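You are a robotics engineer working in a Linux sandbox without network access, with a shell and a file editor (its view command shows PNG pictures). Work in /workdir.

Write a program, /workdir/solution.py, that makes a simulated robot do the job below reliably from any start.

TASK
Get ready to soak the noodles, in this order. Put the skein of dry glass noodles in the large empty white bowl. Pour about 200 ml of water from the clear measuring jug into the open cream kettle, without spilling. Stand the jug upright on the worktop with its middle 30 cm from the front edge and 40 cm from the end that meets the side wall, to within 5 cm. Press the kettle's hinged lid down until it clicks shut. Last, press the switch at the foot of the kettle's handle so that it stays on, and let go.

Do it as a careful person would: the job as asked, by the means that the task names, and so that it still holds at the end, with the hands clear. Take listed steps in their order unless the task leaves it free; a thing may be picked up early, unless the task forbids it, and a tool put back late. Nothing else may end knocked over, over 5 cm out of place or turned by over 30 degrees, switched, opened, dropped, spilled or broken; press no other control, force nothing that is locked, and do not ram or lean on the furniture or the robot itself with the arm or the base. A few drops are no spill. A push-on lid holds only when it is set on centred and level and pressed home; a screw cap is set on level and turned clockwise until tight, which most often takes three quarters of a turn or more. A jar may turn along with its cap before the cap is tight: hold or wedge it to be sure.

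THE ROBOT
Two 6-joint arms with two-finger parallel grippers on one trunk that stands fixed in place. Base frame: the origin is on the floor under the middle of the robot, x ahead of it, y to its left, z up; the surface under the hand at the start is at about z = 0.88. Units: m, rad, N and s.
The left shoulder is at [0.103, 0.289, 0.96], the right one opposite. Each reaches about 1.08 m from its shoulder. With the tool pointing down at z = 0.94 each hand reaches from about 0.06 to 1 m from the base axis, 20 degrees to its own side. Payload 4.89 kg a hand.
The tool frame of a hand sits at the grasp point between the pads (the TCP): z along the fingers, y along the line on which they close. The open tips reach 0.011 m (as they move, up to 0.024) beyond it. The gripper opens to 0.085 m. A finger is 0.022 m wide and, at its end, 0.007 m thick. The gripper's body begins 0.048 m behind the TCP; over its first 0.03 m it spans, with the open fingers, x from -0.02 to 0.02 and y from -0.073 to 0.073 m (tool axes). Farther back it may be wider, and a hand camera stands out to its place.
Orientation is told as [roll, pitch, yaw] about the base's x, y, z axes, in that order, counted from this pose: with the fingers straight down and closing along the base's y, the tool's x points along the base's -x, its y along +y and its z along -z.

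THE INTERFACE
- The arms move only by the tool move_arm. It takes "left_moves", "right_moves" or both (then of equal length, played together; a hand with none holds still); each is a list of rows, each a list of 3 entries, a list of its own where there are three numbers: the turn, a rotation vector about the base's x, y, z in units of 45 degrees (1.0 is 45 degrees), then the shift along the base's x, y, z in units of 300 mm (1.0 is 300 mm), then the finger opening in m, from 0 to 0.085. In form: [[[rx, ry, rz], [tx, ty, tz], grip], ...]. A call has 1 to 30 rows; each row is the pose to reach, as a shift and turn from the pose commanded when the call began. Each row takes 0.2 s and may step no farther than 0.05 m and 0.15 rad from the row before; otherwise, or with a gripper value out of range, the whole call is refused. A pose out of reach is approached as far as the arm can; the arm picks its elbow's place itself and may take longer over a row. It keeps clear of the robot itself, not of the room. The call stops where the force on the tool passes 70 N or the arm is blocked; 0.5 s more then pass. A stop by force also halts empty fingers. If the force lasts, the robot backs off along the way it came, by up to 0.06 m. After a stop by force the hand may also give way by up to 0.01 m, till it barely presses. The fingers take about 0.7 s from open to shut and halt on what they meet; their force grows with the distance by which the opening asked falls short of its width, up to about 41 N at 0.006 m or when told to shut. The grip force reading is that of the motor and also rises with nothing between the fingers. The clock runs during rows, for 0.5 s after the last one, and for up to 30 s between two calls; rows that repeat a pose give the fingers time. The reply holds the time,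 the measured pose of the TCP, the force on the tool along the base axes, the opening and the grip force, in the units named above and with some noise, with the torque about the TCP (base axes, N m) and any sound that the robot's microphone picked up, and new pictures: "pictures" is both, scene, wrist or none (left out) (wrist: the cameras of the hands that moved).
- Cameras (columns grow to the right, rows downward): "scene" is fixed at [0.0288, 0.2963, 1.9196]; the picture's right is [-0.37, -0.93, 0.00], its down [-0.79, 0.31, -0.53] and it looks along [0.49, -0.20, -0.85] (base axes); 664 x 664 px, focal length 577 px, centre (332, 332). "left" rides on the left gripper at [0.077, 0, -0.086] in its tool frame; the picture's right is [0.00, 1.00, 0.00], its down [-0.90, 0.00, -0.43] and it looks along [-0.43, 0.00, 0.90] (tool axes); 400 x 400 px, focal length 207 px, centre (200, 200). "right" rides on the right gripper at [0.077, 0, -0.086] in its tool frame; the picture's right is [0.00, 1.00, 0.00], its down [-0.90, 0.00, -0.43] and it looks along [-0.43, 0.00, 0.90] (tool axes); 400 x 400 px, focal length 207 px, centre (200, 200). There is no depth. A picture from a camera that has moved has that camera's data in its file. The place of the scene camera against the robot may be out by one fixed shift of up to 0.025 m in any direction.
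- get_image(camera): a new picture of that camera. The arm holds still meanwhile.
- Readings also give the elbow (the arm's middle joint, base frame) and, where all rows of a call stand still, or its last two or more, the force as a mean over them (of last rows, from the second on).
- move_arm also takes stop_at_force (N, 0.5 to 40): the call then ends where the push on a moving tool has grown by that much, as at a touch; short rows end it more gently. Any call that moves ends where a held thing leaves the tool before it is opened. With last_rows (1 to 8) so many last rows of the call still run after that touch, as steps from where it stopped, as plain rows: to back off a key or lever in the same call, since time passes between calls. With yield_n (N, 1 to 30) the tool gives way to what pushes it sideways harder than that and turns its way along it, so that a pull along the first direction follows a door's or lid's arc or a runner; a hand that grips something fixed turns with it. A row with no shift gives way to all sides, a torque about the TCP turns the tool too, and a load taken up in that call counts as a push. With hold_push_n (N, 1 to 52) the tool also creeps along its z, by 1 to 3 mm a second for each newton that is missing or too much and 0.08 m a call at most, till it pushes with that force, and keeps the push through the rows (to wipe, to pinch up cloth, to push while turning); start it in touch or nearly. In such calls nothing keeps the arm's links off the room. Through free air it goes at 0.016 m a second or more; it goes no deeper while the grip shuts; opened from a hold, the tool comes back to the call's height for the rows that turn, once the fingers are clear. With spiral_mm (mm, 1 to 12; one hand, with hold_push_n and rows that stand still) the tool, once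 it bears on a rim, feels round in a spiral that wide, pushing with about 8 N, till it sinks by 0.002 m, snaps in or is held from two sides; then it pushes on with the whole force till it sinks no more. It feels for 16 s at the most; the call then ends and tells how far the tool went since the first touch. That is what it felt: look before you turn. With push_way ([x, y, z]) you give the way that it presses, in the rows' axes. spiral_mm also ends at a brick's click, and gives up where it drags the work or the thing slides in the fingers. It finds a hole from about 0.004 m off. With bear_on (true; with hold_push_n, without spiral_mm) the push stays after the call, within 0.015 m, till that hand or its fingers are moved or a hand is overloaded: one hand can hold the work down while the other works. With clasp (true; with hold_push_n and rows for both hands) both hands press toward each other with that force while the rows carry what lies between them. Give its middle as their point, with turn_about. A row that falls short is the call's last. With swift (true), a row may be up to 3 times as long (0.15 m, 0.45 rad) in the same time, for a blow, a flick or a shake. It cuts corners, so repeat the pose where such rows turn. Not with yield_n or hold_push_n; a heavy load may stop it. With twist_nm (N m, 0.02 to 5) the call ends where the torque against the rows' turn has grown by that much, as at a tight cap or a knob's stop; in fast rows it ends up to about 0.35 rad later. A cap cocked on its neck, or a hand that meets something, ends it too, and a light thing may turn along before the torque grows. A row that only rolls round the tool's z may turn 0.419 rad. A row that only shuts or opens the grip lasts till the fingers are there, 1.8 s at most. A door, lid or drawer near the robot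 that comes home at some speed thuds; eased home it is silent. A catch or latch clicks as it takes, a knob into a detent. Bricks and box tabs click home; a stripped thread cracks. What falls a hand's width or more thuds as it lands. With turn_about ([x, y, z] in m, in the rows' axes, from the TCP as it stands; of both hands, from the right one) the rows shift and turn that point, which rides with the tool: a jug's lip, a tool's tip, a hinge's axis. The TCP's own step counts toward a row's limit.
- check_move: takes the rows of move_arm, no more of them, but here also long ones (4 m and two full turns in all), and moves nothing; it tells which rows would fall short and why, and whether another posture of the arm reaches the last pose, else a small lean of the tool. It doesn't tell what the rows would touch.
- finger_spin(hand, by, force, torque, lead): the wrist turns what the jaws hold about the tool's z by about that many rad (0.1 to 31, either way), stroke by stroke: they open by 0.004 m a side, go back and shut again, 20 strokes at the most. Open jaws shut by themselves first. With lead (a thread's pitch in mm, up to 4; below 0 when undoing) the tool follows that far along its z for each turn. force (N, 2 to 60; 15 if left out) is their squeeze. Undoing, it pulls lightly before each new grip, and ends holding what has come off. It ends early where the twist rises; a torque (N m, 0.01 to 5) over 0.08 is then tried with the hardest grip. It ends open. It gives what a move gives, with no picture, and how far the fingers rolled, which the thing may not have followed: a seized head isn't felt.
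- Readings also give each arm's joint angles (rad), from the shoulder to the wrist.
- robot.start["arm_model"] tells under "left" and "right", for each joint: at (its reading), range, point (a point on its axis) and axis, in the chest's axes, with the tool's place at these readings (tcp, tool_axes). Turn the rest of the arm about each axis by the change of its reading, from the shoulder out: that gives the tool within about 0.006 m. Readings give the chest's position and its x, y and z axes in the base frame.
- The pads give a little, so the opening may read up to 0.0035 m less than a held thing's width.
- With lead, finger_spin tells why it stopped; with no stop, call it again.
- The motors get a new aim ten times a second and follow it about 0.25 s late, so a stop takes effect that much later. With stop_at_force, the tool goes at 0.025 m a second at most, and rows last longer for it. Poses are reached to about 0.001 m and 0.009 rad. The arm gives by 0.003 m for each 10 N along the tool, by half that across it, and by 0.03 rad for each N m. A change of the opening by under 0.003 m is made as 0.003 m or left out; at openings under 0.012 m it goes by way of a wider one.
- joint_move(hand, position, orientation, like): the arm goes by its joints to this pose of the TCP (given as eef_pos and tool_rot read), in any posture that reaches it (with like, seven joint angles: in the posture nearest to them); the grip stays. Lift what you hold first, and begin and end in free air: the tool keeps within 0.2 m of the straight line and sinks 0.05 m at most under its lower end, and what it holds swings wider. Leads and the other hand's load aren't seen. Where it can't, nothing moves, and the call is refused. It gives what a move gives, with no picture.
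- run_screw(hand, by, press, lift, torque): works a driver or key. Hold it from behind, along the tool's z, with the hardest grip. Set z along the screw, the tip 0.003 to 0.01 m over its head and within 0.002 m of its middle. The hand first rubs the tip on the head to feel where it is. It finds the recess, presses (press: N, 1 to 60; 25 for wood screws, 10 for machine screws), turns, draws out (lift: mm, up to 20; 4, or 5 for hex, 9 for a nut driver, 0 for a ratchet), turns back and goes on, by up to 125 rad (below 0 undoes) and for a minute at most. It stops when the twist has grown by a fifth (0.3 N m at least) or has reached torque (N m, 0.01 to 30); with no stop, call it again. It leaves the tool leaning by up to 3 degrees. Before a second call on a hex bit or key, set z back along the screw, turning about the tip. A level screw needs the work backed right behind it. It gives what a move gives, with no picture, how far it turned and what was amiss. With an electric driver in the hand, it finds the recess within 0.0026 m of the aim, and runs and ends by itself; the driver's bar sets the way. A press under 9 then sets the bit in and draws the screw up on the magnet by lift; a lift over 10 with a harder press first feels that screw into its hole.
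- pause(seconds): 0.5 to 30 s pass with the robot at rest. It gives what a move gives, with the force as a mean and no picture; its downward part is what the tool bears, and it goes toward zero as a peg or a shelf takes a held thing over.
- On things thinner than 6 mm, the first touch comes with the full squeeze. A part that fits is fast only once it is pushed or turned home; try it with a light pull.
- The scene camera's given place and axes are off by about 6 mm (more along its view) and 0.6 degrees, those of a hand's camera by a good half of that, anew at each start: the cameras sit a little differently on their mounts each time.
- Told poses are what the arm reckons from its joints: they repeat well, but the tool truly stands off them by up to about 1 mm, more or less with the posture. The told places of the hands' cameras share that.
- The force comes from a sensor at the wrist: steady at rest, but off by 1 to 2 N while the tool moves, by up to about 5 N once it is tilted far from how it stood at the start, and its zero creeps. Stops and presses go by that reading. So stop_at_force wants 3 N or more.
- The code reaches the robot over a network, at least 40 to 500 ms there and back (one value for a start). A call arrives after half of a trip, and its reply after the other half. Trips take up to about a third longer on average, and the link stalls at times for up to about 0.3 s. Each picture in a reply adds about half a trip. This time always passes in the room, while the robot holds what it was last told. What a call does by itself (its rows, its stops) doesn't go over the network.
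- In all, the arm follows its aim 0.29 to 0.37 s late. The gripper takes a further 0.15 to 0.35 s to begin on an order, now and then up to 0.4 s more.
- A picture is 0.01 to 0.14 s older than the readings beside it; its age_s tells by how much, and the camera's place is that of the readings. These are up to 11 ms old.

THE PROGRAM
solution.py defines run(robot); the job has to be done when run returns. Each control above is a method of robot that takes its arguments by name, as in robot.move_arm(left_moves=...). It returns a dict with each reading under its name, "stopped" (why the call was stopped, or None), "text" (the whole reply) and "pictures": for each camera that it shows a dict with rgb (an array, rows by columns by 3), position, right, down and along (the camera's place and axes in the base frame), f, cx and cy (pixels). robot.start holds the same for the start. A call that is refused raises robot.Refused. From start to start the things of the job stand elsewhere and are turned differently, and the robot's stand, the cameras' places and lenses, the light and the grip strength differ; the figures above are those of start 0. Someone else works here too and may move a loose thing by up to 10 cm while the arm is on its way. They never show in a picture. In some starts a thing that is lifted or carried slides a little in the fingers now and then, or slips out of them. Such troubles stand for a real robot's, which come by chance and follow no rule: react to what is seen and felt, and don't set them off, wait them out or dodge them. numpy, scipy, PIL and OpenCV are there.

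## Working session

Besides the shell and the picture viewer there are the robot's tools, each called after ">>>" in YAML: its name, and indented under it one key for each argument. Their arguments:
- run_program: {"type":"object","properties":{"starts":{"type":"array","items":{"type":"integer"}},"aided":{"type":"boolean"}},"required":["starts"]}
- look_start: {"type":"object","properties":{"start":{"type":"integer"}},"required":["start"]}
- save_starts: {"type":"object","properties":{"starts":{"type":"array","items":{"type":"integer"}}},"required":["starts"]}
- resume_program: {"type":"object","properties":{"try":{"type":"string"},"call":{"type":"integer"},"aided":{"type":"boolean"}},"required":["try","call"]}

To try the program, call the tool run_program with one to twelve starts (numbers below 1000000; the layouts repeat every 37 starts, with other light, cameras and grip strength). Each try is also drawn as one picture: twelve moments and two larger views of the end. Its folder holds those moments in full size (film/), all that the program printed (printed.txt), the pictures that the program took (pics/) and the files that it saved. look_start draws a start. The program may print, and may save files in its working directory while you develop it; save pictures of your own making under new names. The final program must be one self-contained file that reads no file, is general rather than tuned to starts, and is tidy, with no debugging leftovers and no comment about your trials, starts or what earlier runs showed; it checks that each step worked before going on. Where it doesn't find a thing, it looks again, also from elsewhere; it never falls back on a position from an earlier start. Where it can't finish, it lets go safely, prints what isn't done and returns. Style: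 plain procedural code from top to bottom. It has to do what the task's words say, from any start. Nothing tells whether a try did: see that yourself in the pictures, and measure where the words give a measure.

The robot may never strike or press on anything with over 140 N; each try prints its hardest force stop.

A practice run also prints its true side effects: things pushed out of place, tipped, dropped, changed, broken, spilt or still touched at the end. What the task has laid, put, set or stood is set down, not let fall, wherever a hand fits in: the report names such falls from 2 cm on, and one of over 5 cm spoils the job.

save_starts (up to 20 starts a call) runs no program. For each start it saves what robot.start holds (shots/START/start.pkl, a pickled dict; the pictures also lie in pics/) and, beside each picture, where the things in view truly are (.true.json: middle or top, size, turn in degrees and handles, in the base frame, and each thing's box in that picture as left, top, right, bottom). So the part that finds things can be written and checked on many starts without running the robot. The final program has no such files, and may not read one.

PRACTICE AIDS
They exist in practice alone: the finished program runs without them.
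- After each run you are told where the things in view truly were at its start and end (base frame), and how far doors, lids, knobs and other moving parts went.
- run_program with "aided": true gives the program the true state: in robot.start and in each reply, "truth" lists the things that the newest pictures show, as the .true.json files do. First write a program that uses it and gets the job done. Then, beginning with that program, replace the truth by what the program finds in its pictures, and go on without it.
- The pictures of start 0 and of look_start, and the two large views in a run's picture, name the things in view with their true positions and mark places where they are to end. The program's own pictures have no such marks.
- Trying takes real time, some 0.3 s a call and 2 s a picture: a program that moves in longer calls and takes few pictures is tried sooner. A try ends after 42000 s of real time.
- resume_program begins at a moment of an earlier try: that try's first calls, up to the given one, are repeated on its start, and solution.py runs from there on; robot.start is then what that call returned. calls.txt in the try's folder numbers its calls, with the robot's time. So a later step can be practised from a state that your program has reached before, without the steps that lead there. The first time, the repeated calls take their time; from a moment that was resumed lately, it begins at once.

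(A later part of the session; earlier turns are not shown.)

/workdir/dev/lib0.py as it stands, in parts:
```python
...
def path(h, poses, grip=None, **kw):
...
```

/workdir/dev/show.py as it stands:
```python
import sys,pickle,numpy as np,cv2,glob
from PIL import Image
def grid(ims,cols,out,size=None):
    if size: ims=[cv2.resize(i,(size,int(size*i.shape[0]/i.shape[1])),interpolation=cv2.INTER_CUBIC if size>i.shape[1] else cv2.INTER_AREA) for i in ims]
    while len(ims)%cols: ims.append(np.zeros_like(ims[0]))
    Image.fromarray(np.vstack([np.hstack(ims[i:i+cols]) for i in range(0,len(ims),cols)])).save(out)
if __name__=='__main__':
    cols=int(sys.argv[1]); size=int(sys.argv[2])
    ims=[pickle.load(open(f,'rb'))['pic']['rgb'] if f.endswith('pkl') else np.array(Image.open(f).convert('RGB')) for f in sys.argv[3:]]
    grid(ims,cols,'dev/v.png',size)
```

View /workdir/dev/v1.png

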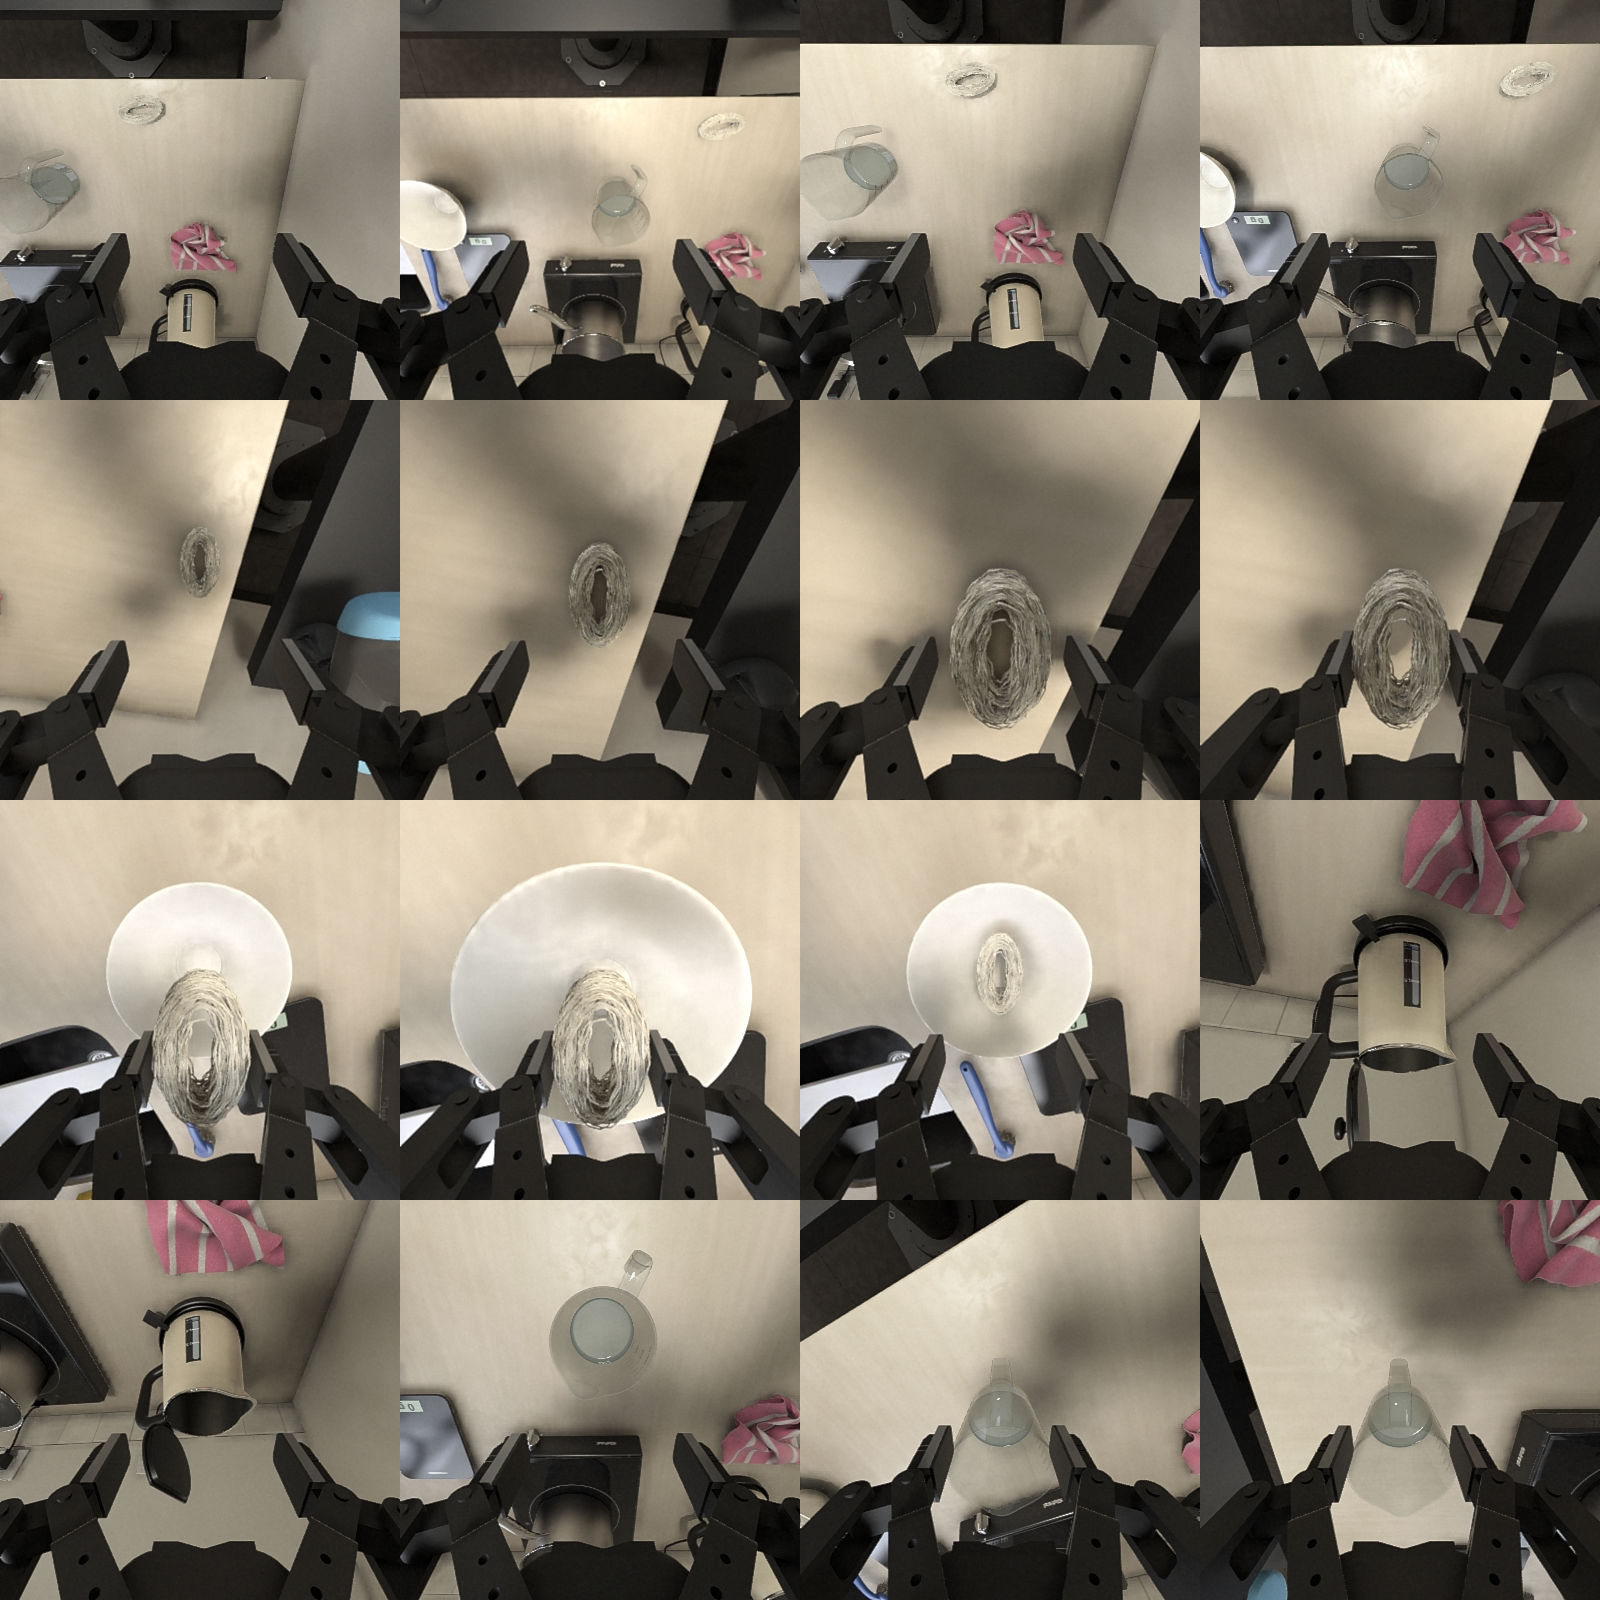

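View /workdir/dev/v.png

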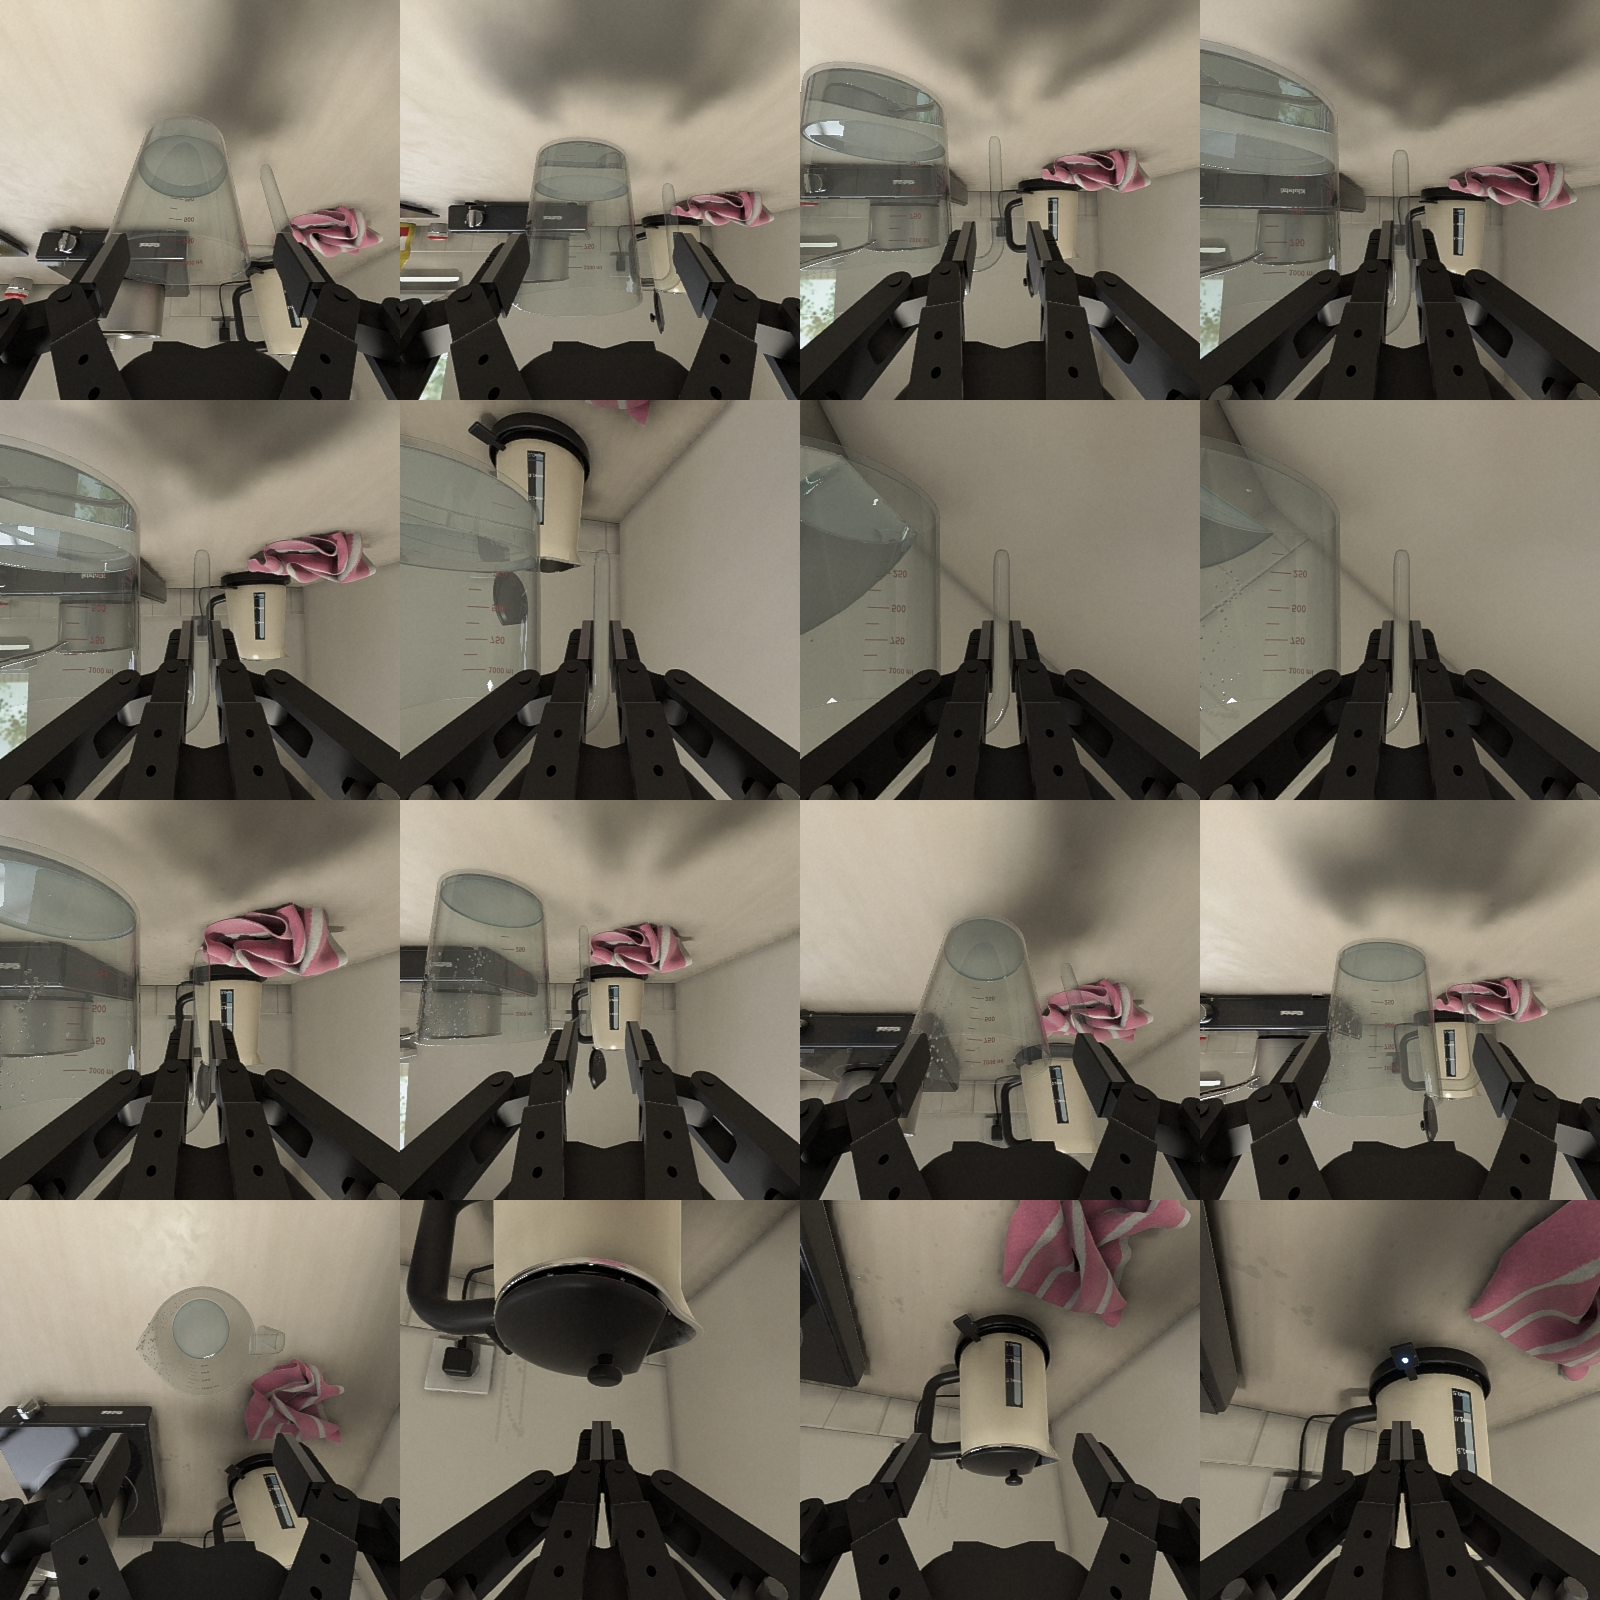

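```bash
cd /workdir; d=runs/010_start3; python3 dev/show.py 4 400 $d/v1{5,7,8,9}_*.png $d/v2{0,1,2,3,4,7,8,9}_*.png $d/v3{0,1,2}_*.png $d/v13*.png; tail -3 $d/calls.txt; tail -3 runs/010_start36/calls.txt; grep -n -A60 "v20_jugside" $d/printed.txt | cut -c1-230
```

```text
184 294.1 s move_arm
185 295.9 s move_arm
186 296.8 s move_arm
207 393.7 s get_image
208 395.8 s move_arm
209 399.9 s move_arm
56: pic v20_jugside {'skein o': ([0.461, -0.206, 0.926], -55.0, 0), 'soaking': ([0.461, -0.206, 0.922], -86.0, 0), 'measuri': ([0.611, 0.114, 0.952], 91.0, 0)}
57-  t=97.7 l [0.5995, 0.1974, 0.971] [0.002, -1.044, 0.019] F [-1.3, -3.8, -3.5] T [0.3, -0.49, 0.44] w 0.0315 0.1 
58-  t=99.3 l [0.6003, 0.1934, 0.97] [-0.002, -1.049, 0.016] F [0.0, -3.9, -3.6] T [0.27, -0.45, 0.41] w 0.0224 0.1 
59-  t=101.6 l [0.6001, 0.1932, 0.9705] [-0.035, -1.05, 0.044] F [-0.5, -4.9, -1.3] T [-0.27, -0.48, 0.42] w 0.0099 32.6 
60- pic v21_juggripped {'skein o': ([0.461, -0.206, 0.926], -55.0, 0), 'soaking': ([0.461, -0.206, 0.922], -86.0, 0), 'measuri': ([0.612, 0.113, 0.953], 91.0, 0)}
61-  t=103.8 l [0.6004, 0.1933, 0.9994] [0.047, -1.044, -0.026] F [-0.3, -4.8, -8.2] T [0.74, -0.43, 0.5] w 0.0099 33.1 
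62-   weigh [7.94, 7.31, 7.35, 8.03, 7.39, 7.11, 7.52, 7.42] 7.509
63- pic v22_juglifted {'skein o': ([0.461, -0.206, 0.926], -55.0, 0), 'soaking': ([0.461, -0.206, 0.922], -86.0, 0), 'measuri': ([0.611, 0.115, 0.964], 91.0, 4)}
64-WATER 292.4750254841997
65-tilts 46.28281090723752 58.28281090723752 72.83046636085628
66-  t=129.9 l [0.6005, 0.1935, 1.1793] [0.033, -1.047, -0.014] F [-0.4, -4.6, -8.0] T [0.72, -0.43, 0.47] w 0.0099 33.0 
67-  t=135.6 l [0.7321, 0.377, 1.2013] [0.003, -1.049, 0.29] F [0.0, -4.1, -7.4] T [0.76, -0.23, 0.44] w 0.0099 32.5 
68- pic v23_carry {'skein o': ([0.461, -0.206, 0.926], -55.0, 0), 'soaking': ([0.461, -0.206, 0.922], -86.0, 0), 'measuri': ([0.764, 0.304, 1.166], 107.0, 3)}
69-  t=142.4 l [0.7565, 0.4623, 1.2418] [1.124, -0.645, -0.595] F [-0.1, -2.5, -5.6] T [0.3, -0.06, 0.21] w 0.0099 33.3 
70-  t=148.7 l [0.9565, 0.5032, 1.2411] [1.124, -0.642, -0.6] F [0.0, -2.7, -5.6] T [0.31, -0.04, 0.24] w 0.0099 33.0 
71-   weigh [5.65, 5.21, 5.47, 5.49, 5.3, 5.15, 5.26, 4.81] 5.292
72- pic v24_ready {'skein o': ([0.461, -0.206, 0.926], -55.0, 0), 'soaking': ([0.461, -0.206, 0.922], -86.0, 0), 'measuri': ([0.975, 0.478, 1.159], 107.0, 49)}
73- pic v25_readyscene {'skein o': ([0.461, -0.206, 0.926], -55.0, 0), 'soaking': ([0.461, -0.206, 0.922], -86.0, 0), 'measuri': ([0.975, 0.478, 1.159], 107.0, 49)}
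74-  t=176.8 l [0.9637, 0.4789, 1.2546] [1.294, -0.449, -0.686] F [0.4, -1.9, -5.2] T [0.16, -0.04, 0.2] w 0.0095 33.0 
75-  t=183.1 l [0.9718, 0.4514, 1.2674] [1.417, -0.257, -0.728] F [0.6, -1.6, -3.0] T [0.0, 0.01, 0.2] w 0.0095 32.9 
76- pic v26_pourscene {'skein o': ([0.461, -0.206, 0.926], -55.0, 0), 'soaking': ([0.461, -0.206, 0.922], -86.0, 0), 'measuri': ([0.975, 0.463, 1.18], 110.0, 75)}
77-  t=192.9 l [0.9564, 0.503, 1.241] [1.122, -0.642, -0.601] F [-0.1, -2.4, -3.2] T [0.28, -0.07, 0.22] w 0.0095 33.3 
78-   weigh [3.5, 3.24, 3.15, 3.28, 3.53, 3.43, 3.36, 3.39] 3.36
79- pic v27_poured {'skein o': ([0.461, -0.206, 0.926], -55.0, 0), 'soaking': ([0.461, -0.206, 0.922], -86.0, 0), 'measuri': ([0.972, 0.476, 1.159], 108.0, 49)}
80-  t=219.3 l [0.7564, 0.4633, 1.2411] [1.124, -0.641, -0.602] F [0.9, -2.2, -3.3] T [0.25, -0.01, 0.28] w 0.0095 32.9 
81-  t=226.0 l [0.7324, 0.3768, 1.2016] [0.009, -1.046, 0.293] F [-0.1, -3.5, -4.7] T [0.52, -0.2, 0.36] w 0.0095 32.5 
82-  t=226.9 l [0.7324, 0.3771, 1.2011] [-0.002, -1.049, 0.295] F [0.1, -3.8, -5.0] T [0.55, -0.21, 0.39] w 0.0095 32.8 
83-  t=229.8 l [0.6404, 0.2867, 1.1804] [-0.005, -1.042, 0.007] F [0.0, -4.3, -5.5] T [0.5, -0.38, 0.45] w 0.0095 32.9 
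84-  t=233.5 l [0.6411, 0.2856, 1.0003] [0.004, -1.051, 0.002] F [0.0, -4.8, -5.8] T [0.52, -0.41, 0.53] w 0.0095 32.6 
85-   weigh [5.63, 5.76, 5.37, 5.4, 5.64, 5.37, 5.33, 5.69] 5.524
86- pic v28_jugback {'skein o': ([0.461, -0.206, 0.926], -55.0, 0), 'soaking': ([0.461, -0.206, 0.922], -86.0, 0), 'measuri': ([0.649, 0.207, 0.964], 92.0, 7)}
87-  t=256.1 l [0.6406, 0.2863, 0.9941] [0.0, -1.051, 0.002] F [-0.7, -4.6, -4.4] T [0.38, -0.43, 0.45] w 0.0095 32.9 !! ['stopped in row 1 (left hand): the force on the tool changed by as much as was asked; the commanded pose now
88-  t=257.8 l [0.6404, 0.2865, 0.9945] [-0.002, -1.051, 0.003] F [-0.7, -4.6, -3.5] T [0.35, -0.45, 0.54] w 0.022 0.0 
89-  t=259.4 l [0.6409, 0.2895, 0.9943] [0.0, -1.051, 0.002] F [0.0, -4.9, -4.7] T [0.36, -0.49, 0.52] w 0.03 0.2 
90-  t=261.1 l [0.5975, 0.2932, 1.0195] [0.0, -1.051, 0.002] F [-0.1, -4.9, -4.8] T [0.36, -0.47, 0.51] w 0.03 0.1 
91-   weigh [3.55, 3.12, 3.47, 3.68, 3.5, 3.4, 3.42, 3.6] 3.468
92-RESULT water 292 last 72.8 poured tilted 197 upright 230 rest 63
93-  t=283.4 l [0.5542, 0.3032, 1.0442] [-0.002, -1.051, 0.003] F [-0.2, -5.2, -3.7] T [0.39, -0.48, 0.58] w 0.03 0.1 
94- pic v29_released {'skein o': ([0.461, -0.206, 0.926], -55.0, 0), 'soaking': ([0.461, -0.206, 0.922], -86.0, 0), 'measuri': ([0.626, 0.235, 0.952], 98.0, 0)}
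95-  t=285.4 l [0.5641, 0.2318, 1.0406] [0.002, -0.489, 0.138] F [-0.4, -2.0, -2.3] T [0.28, -0.21, 0.1] w 0.0851 0.0 
96- pic v30_levelafter {'skein o': ([0.461, -0.206, 0.926], -55.0, 0), 'soaking': ([0.461, -0.206, 0.922], -86.0, 0), 'measuri': ([0.626, 0.235, 0.952], 98.0, 0)}
97-  t=287.0 l [0.5265, 0.2266, 0.9838] [-0.005, -0.869, 0.14] F [-0.2, -3.7, -3.0] T [0.4, -0.34, 0.36] w 0.0851 0.1 
98- pic v31_levelafterlow {'skein o': ([0.461, -0.206, 0.926], -55.0, 0), 'soaking': ([0.461, -0.206, 0.922], -86.0, 0), 'measuri': ([0.626, 0.235, 0.952], 98.0, 0)}
99-  t=289.0 l [0.5262, 0.2266, 1.1598] [-0.004, -0.868, 0.138] F [-0.7, -3.8, -3.5] T [0.42, -0.43, 0.34] w 0.0851 0.0 
100-  t=291.5 l [0.6581, 0.2208, 1.1703] [0.005, -0.004, -0.001] F [-0.6, -0.3, 0.1] T [0.04, -0.1, 0.01] w 0.0851 0.1 
101- pic v32_jugtop {'skein o': ([0.461, -0.206, 0.926], -55.0, 0), 'soaking': ([0.461, -0.206, 0.922], -86.0, 0), 'measuri': ([0.626, 0.235, 0.952], 98.0, 0)}
102-  t=294.1 l [0.9031, 0.2034, 1.2174] [-0.004, -0.869, 0.355] F [-0.4, -3.4, -2.2] T [0.38, -0.27, 0.28] w 0.0 26.5 
103-  t=295.9 l [1.0235, 0.2487, 1.2167] [0.002, -0.878, 0.345] F [-0.2, -2.7, -2.4] T [0.35, -0.27, 0.23] w 0.0 26.1 !! ['left hand out of reach, approached as far as the arm can: row 4 (row 4: joint 3 at its end (1 is at the sho
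104-  t=296.8 l [1.024, 0.2486, 1.2162] [0.0, -0.88, 0.346] F [0.0, -3.3, -1.9] T [0.37, -0.2, 0.31] w 0.0 26.3 !! ['left hand out of reach, approached as far as the arm can: row 1 (row 1: joint 3 at its end (1 is at the should']
105-Not done: the left hand can't get to [1.034 0.251 1.218]
```

View /workdir/dev/v.png

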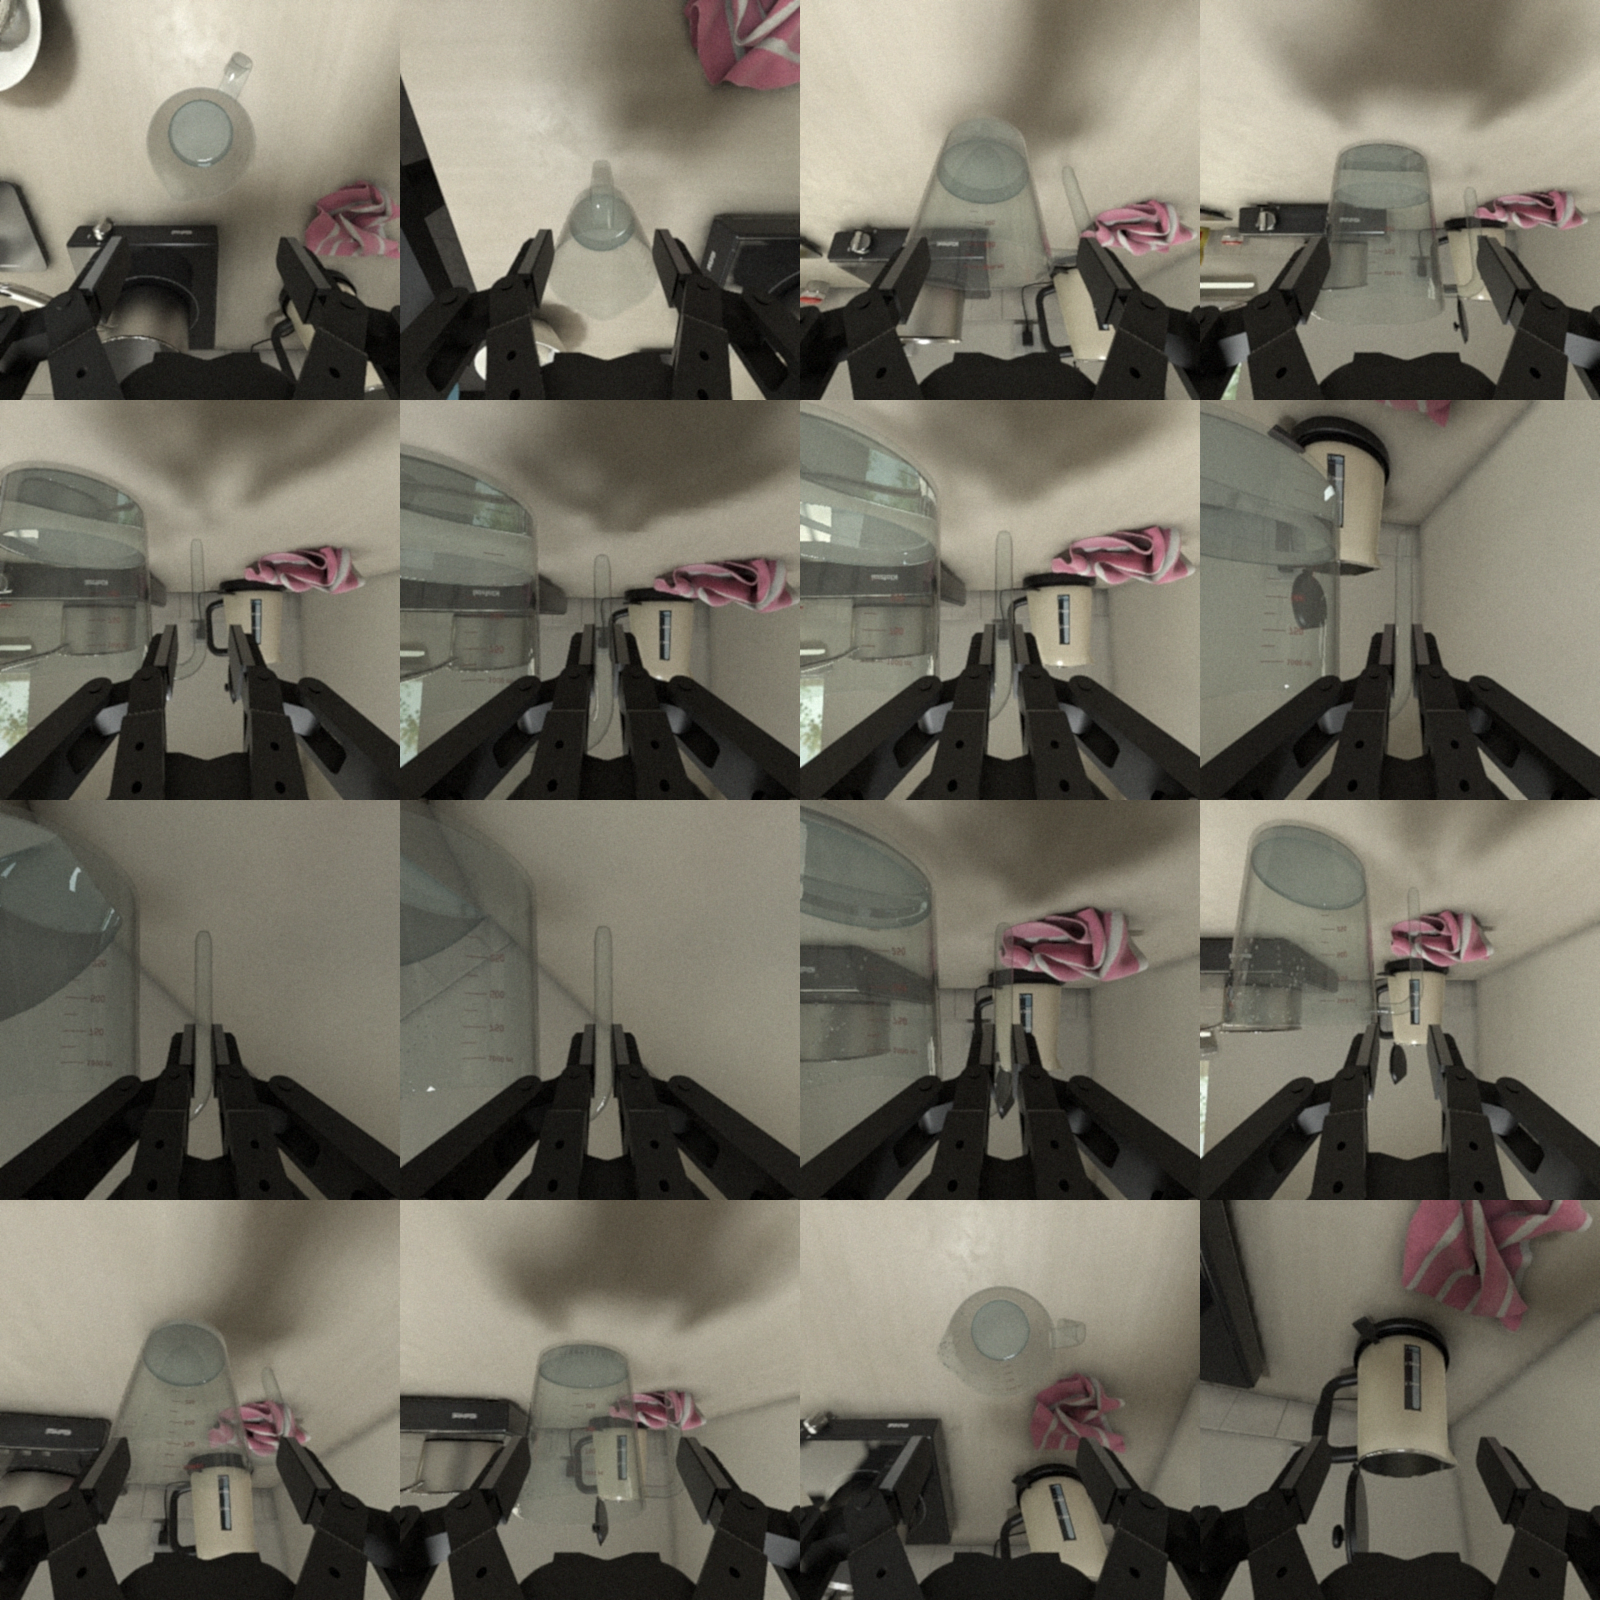

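```bash
cd /workdir; cat > dev/t1.py <<'E'
import pickle,glob,numpy as np,sys
sys.path.insert(0,'dev')
from show import grid
from scipy.spatial.transform import Rotation as R
ims=[]
for s in range(37):
    if s in (13,20): continue
    st=pickle.load(open(f'shots/{s}/start.pkl','rb'))
    for h in ('left','right'):
        p=st['pictures'][h]
        A=R.from_euler('xyz',st[h+'_tool_rot']).as_matrix()@np.diag([-1.,1,-1])
        c=A.T@(np.array(p['position'])-st[h+'_eef_pos'])
        if s<12: print(s,h,np.round(c,4),np.round(A.T@p['along'],3),np.round(A.T@p['right'],3),p['f'],p['cx'],p['cy'],p['rgb'].shape,np.round(st[h+'_eef_pos'],3),st[h+'_tool_rot'])
    if s<24: ims.append(st['pictures']['right']['rgb'])
grid(ims,6,'dev/v.png',300)
print(st.keys()); print(st['pictures']['left'].keys())
E
python3 dev/t1.py; cat shots/0/pics/*right.true.json | head -c 3000
```

```text
0 left [ 0.0772 -0.0001 -0.0864] [-0.429 -0.     0.903] [0.002 1.    0.001] 207.0 200.0 200.0 (400, 400, 3) [0.402 0.391 1.301] [0.0, 0.0, 0.0]
0 right [ 0.0765 -0.0002 -0.0858] [-0.43   0.     0.903] [0.002 1.    0.   ] 207.0 200.0 200.0 (400, 400, 3) [ 0.388 -0.002  1.301] [0.0, 0.0, 0.0]
1 left [ 0.077   0.0003 -0.086 ] [-0.429  0.001  0.903] [ 0.001  1.    -0.001] 207.0 200.0 200.0 (400, 400, 3) [0.372 0.293 1.332] [0.0, 0.0, -0.002]
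1 right [ 0.0768  0.0001 -0.0856] [-0.429  0.001  0.903] [-0.001  1.    -0.001] 207.0 200.0 200.0 (400, 400, 3) [ 0.387 -0.033  1.301] [0.0, -0.004, 0.002]
2 left [ 0.0779 -0.0004 -0.0856] [-0.431  0.001  0.902] [0.002 1.    0.   ] 207.0 200.0 200.0 (400, 400, 3) [0.363 0.305 1.337] [-0.002, 0.002, 0.0]
2 right [ 0.077   0.     -0.0854] [-0.431  0.001  0.902] [ 0.002  1.    -0.   ] 207.0 200.0 200.0 (400, 400, 3) [ 0.386 -0.04   1.301] [0.0, 0.0, 0.0]
3 left [ 0.0765 -0.0008 -0.0861] [-0.43  -0.001  0.903] [-0.001  1.     0.   ] 207.0 200.0 200.0 (400, 400, 3) [0.362 0.307 1.301] [0.0, 0.0, 0.002]
3 right [ 0.0769 -0.     -0.0855] [-0.429 -0.002  0.903] [-0.     1.     0.002] 207.0 200.0 200.0 (400, 400, 3) [ 0.382 -0.065  1.301] [0.002, -0.002, -0.004]
4 left [ 0.0775 -0.0006 -0.0863] [-0.431  0.001  0.902] [ 0.     1.    -0.001] 207.0 200.0 200.0 (400, 400, 3) [0.386 0.276 1.301] [-0.002, 0.001, -0.003]
4 right [ 0.0768  0.0002 -0.0852] [-0.431  0.     0.902] [-0.  1. -0.] 207.0 200.0 200.0 (400, 400, 3) [ 0.388 -0.02   1.301] [0.0, 0.0, 0.0]
5 left [ 0.0761 -0.0002 -0.0863] [-0.432 -0.     0.902] [-0.  1.  0.] 207.0 200.0 200.0 (400, 400, 3) [0.323 0.215 1.37 ] [0.0, 0.0, 0.0]
5 right [ 0.0769 -0.0001 -0.0856] [-0.432  0.001  0.902] [-0.001  1.    -0.001] 207.0 200.0 200.0 (400, 400, 3) [ 0.387 -0.024  1.301] [0.0, 0.0, 0.0]
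6 left [ 0.0765 -0.0009 -0.0862] [-0.43  -0.001  0.903] [-0.     1.     0.001] 207.0 200.0 200.0 (400, 400, 3) [0.365 0.303 1.342] [0.0, 0.0, 0.0]
6 right [ 0.077   0.0002 -0.0854] [-0.431 -0.002  0.902] [-0.001  1.     0.002] 207.0 200.0 200.0 (400, 400, 3) [ 0.385 -0.047  1.356] [0.002, 0.0, 0.0]
7 left [ 0.0764  0.0003 -0.0863] [-0.429  0.001  0.903] [ 0.002  1.    -0.   ] 207.0 200.0 200.0 (400, 400, 3) [0.403 0.39  1.301] [0.0, -0.002, -0.002]
7 right [ 0.0767  0.0001 -0.0855] [-0.431 -0.     0.902] [-0.  1.  0.] 207.0 200.0 200.0 (400, 400, 3) [ 0.383 -0.062  1.3  ] [-0.002, 0.002, -0.001]
8 left [ 0.0773 -0.0005 -0.086 ] [-0.43  -0.     0.903] [-0.  1.  0.] 207.0 200.0 200.0 (400, 400, 3) [0.381 0.283 1.354] [0.0, 0.0, 0.0]
8 right [ 0.0769  0.0001 -0.0856] [-0.429 -0.001  0.903] [0.001 1.    0.001] 207.0 200.0 200.0 (400, 400, 3) [ 0.387 -0.028  1.3  ] [0.002, 0.0, 0.0]
9 left [ 0.0761  0.     -0.086 ] [-0.43   0.     0.903] [0.002 1.    0.001] 207.0 200.0 200.0 (400, 400, 3) [0.409 0.384 1.302] [0.0, -0.002, 0.0]
9 right [ 0.0764  0.     -0.0854] [-0.43  -0.     0.903] [0.001 1.    0.   ] 207.0 200.0 200.0 (400, 400, 3) [ 0.384 -0.053  1.302] [0.0, -0.002, 0.0]
10 left [ 0.0766  0.0004 -0.0861] [-0.429  0.001  0.903] [ 0.     1.    -0.001] 207.0 200.0 200.0 (400, 400, 3) [0.371 0.295 1.321] [0.0, 0.0, 0.0]
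10 right [ 0.077   0.     -0.0855] [-0.43   0.001  0.903] [ 0.     1.    -0.001] 207.0 200.0 200.0 (400, 400, 3) [ 0.383 -0.064  1.326] [0.0, 0.0, 0.0]
11 left [ 0.0763 -0.0001 -0.0859] [-0.431 -0.001  0.902] [-0.001  1.     0.   ] 207.0 200.0 200.0 (400, 400, 3) [0.374 0.293 1.301] [0.0, 0.0, 0.0]
11 right [ 0.0768  0.0001 -0.0855] [-0.43  -0.002  0.903] [-0.001  1.     0.001] 207.0 200.0 200.0 (400, 400, 3) [ 0.383 -0.061  1.3  ] [0.0, 0.002, 0.0]
dict_keys(['stopped', 'text', 'clock', 'left_eef_pos', 'left_tool_rot', 'left_force', 'left_ft_torque', 'left_grip_width', 'left_finger_force', 'left_joint angles', 'left_elbow', 'right_eef_pos', 'right_tool_rot', 'right_force', 'right_ft_torque', 'right_grip_width', 'right_finger_force', 'right_joint angles', 'right_elbow', 'chest position', 'chest axes', 'pictures', 'arm_model'])
dict_keys(['position', 'right', 'down', 'along', 'f', 'cx', 'cy', 'age_s', 'rgb'])
{"time_s": 0.0, "things": [{"name": "skein of dry glass noodles", "centre": [0.348, 0.353, 0.895], "size": [0.1, 0.056, 0.03], "yaw": 150.0, "tilt": 0, "foot_top_z": [0.88, 0.91], "box": [340, 97, 385, 141]}, {"name": "soaking bowl", "centre": [0.334, -0.258, 0.922], "size": [0.19, 0.187, 0.085], "yaw": 4.0, "tilt": 0, "foot_top_z": [0.88, 0.965], "box": [8, 54, 114, 164]}, {"name": "measuring jug", "centre": [0.51, 0.269, 0.952], "size": [0.173, 0.12, 0.145], "yaw": 1.0, "tilt": 0, "foot_top_z": [0.88, 1.025], "handles": [[0.59, 0.271, 0.96]], "box": [285, 161, 372, 242]}, {"name": "kettle", "centre": [0.925, 0.367, 0.994], "size": [0.219, 0.156, 0.196], "yaw": -70.0, "tilt": 0, "foot_top_z": [0.896, 1.092], "handles": [[0.957, 0.279, 1.009]], "box": [284, 283, 367, 379]}, {"name": "worktop left of the sink", "top": [0.45, -0.05, 0.88], "size": [0.84, 0.32], "yaw":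 -90.0}, {"name": "kettle lid", "centre": [0.933, 0.347, 1.152], "handles": [[0.939, 0.327, 1.172]], "moves": "turns", "axis": [0.94, 0.34, 0.0], "pivot": [0.935, 0.339, 1.095], "now": 82.0, "shut_open": [0.0, 82.0]}, {"name": "kettle switch", "centre": [0.842, 0.312, 0.918], "handles": [[0.839, 0.308, 0.922]], "moves": "turns", "axis": [0.76, -0.64, 0.0], "pivot": [0.867, 0.341, 0.918], "now": 0.0, "shut_open": [0.0, 14.0]}]}
```

View /workdir/dev/v.png

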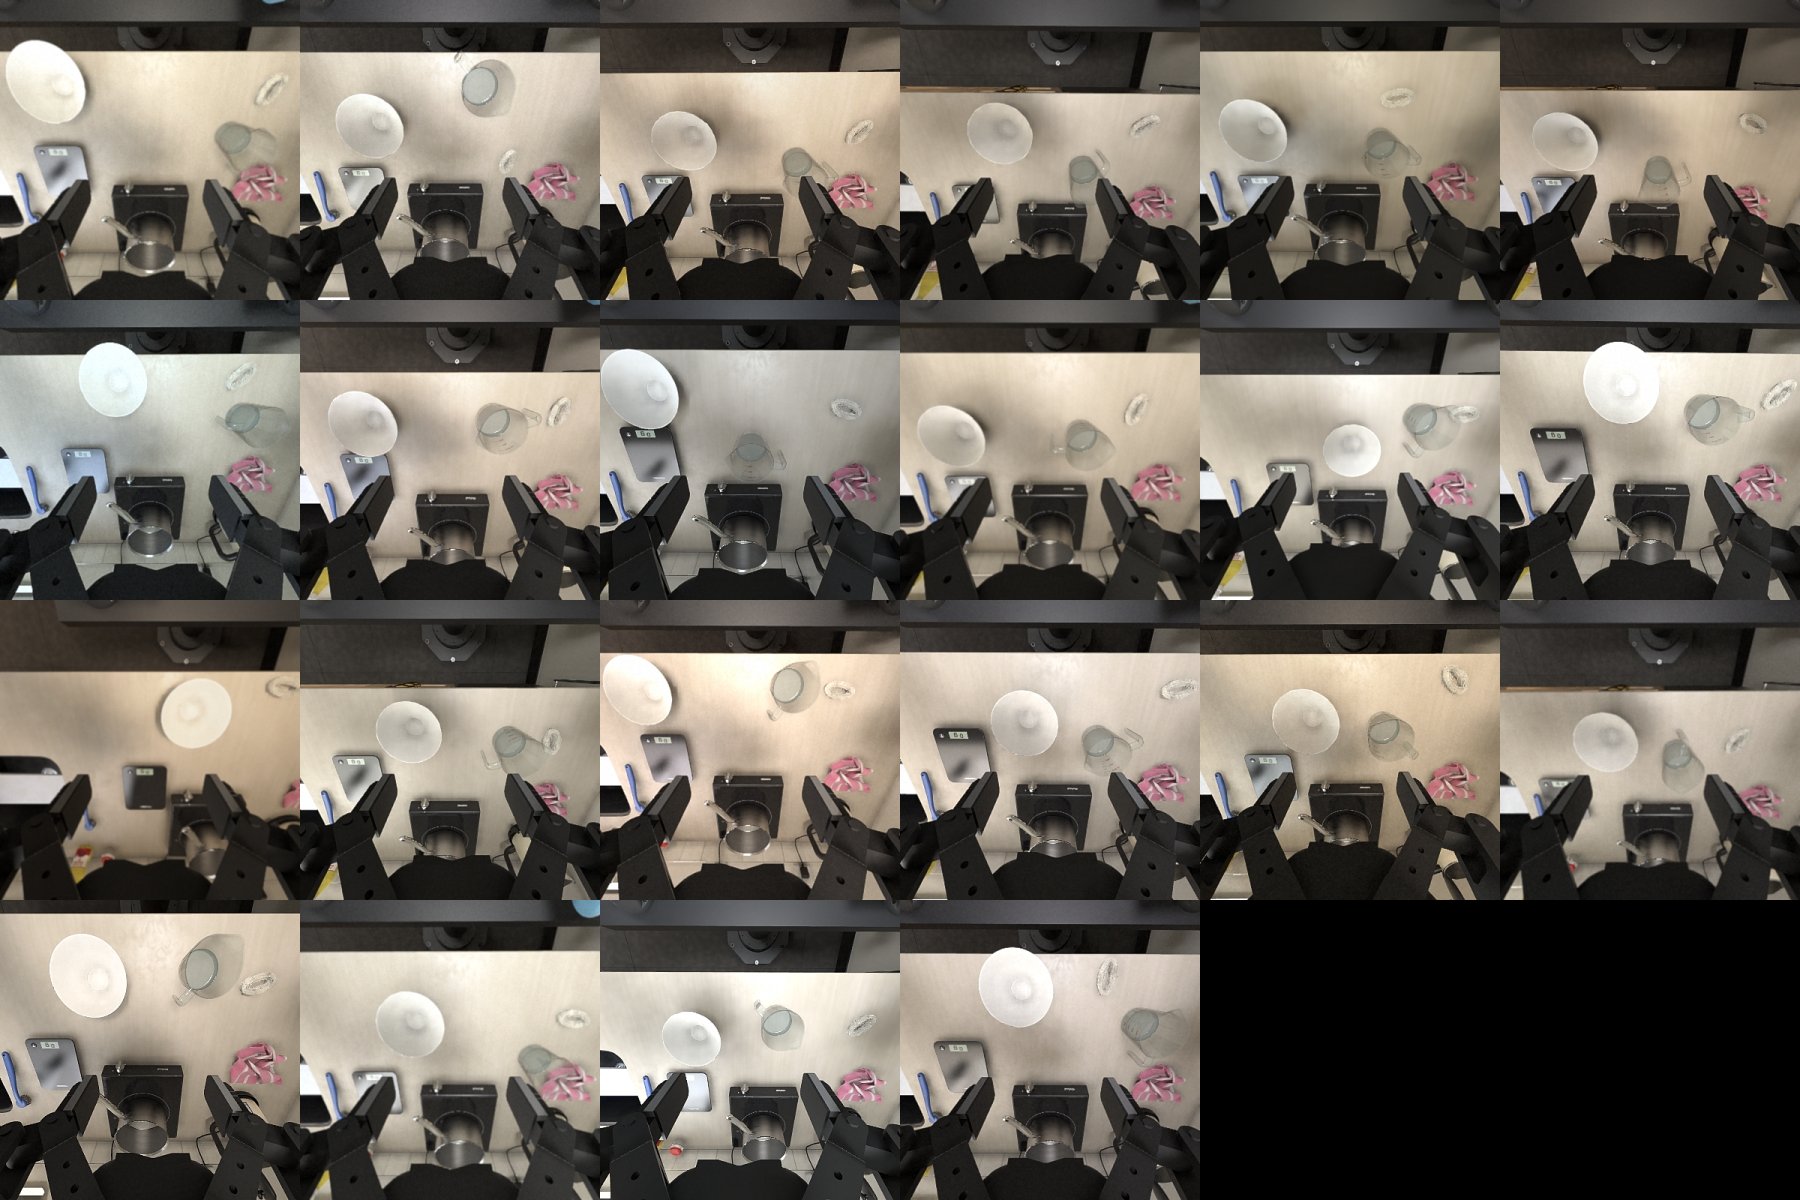

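```bash
cd /workdir; cat > dev/t2.py <<'E'
import pickle,glob,numpy as np,sys,cv2
sys.path.insert(0,'dev')
from show import grid
ims=[]
for s in range(37):
    if s in (13,20): continue
    st=pickle.load(open(f'shots/{s}/start.pkl','rb'))
    for h in ('left','right'): ims.append(st['pictures'][h]['rgb'])
C=np.array([0.077,0,-0.086]); al=np.array([-0.43,0,0.903]); al/=np.linalg.norm(al); ri=np.array([0,1.,0]); dn=np.cross(al,ri)
print(dn)
def pr(P):
    d=np.array(P)-C; return 200+207*d@ri/(d@al),200+207*d@dn/(d@al)
med=np.median(np.array(ims),0).astype(np.uint8)
out=[]
for im in (med,cv2.imread('runs/010_start36/v07_skeinlow.png')[...,::-1]):
    big=cv2.resize((255*(im[210:400]/255.)**0.6).astype(np.uint8),None,fx=4,fy=4,interpolation=cv2.INTER_CUBIC)
    for sy in (-1,1):
        for x in (-0.011,0.011):
            for y in (0.0426,0.0496):
                for z in (0.011,-0.026):
                    u,v=pr([x,sy*y,z]); cv2.circle(big,(int(u*4),int((v-210)*4)),2,(255,0,0),-1)
    out.append(big)
grid(out,1,'dev/v.png')
E
python3 dev/t2.py
```

```text
[-0.90286052  0.         -0.42993358]
```

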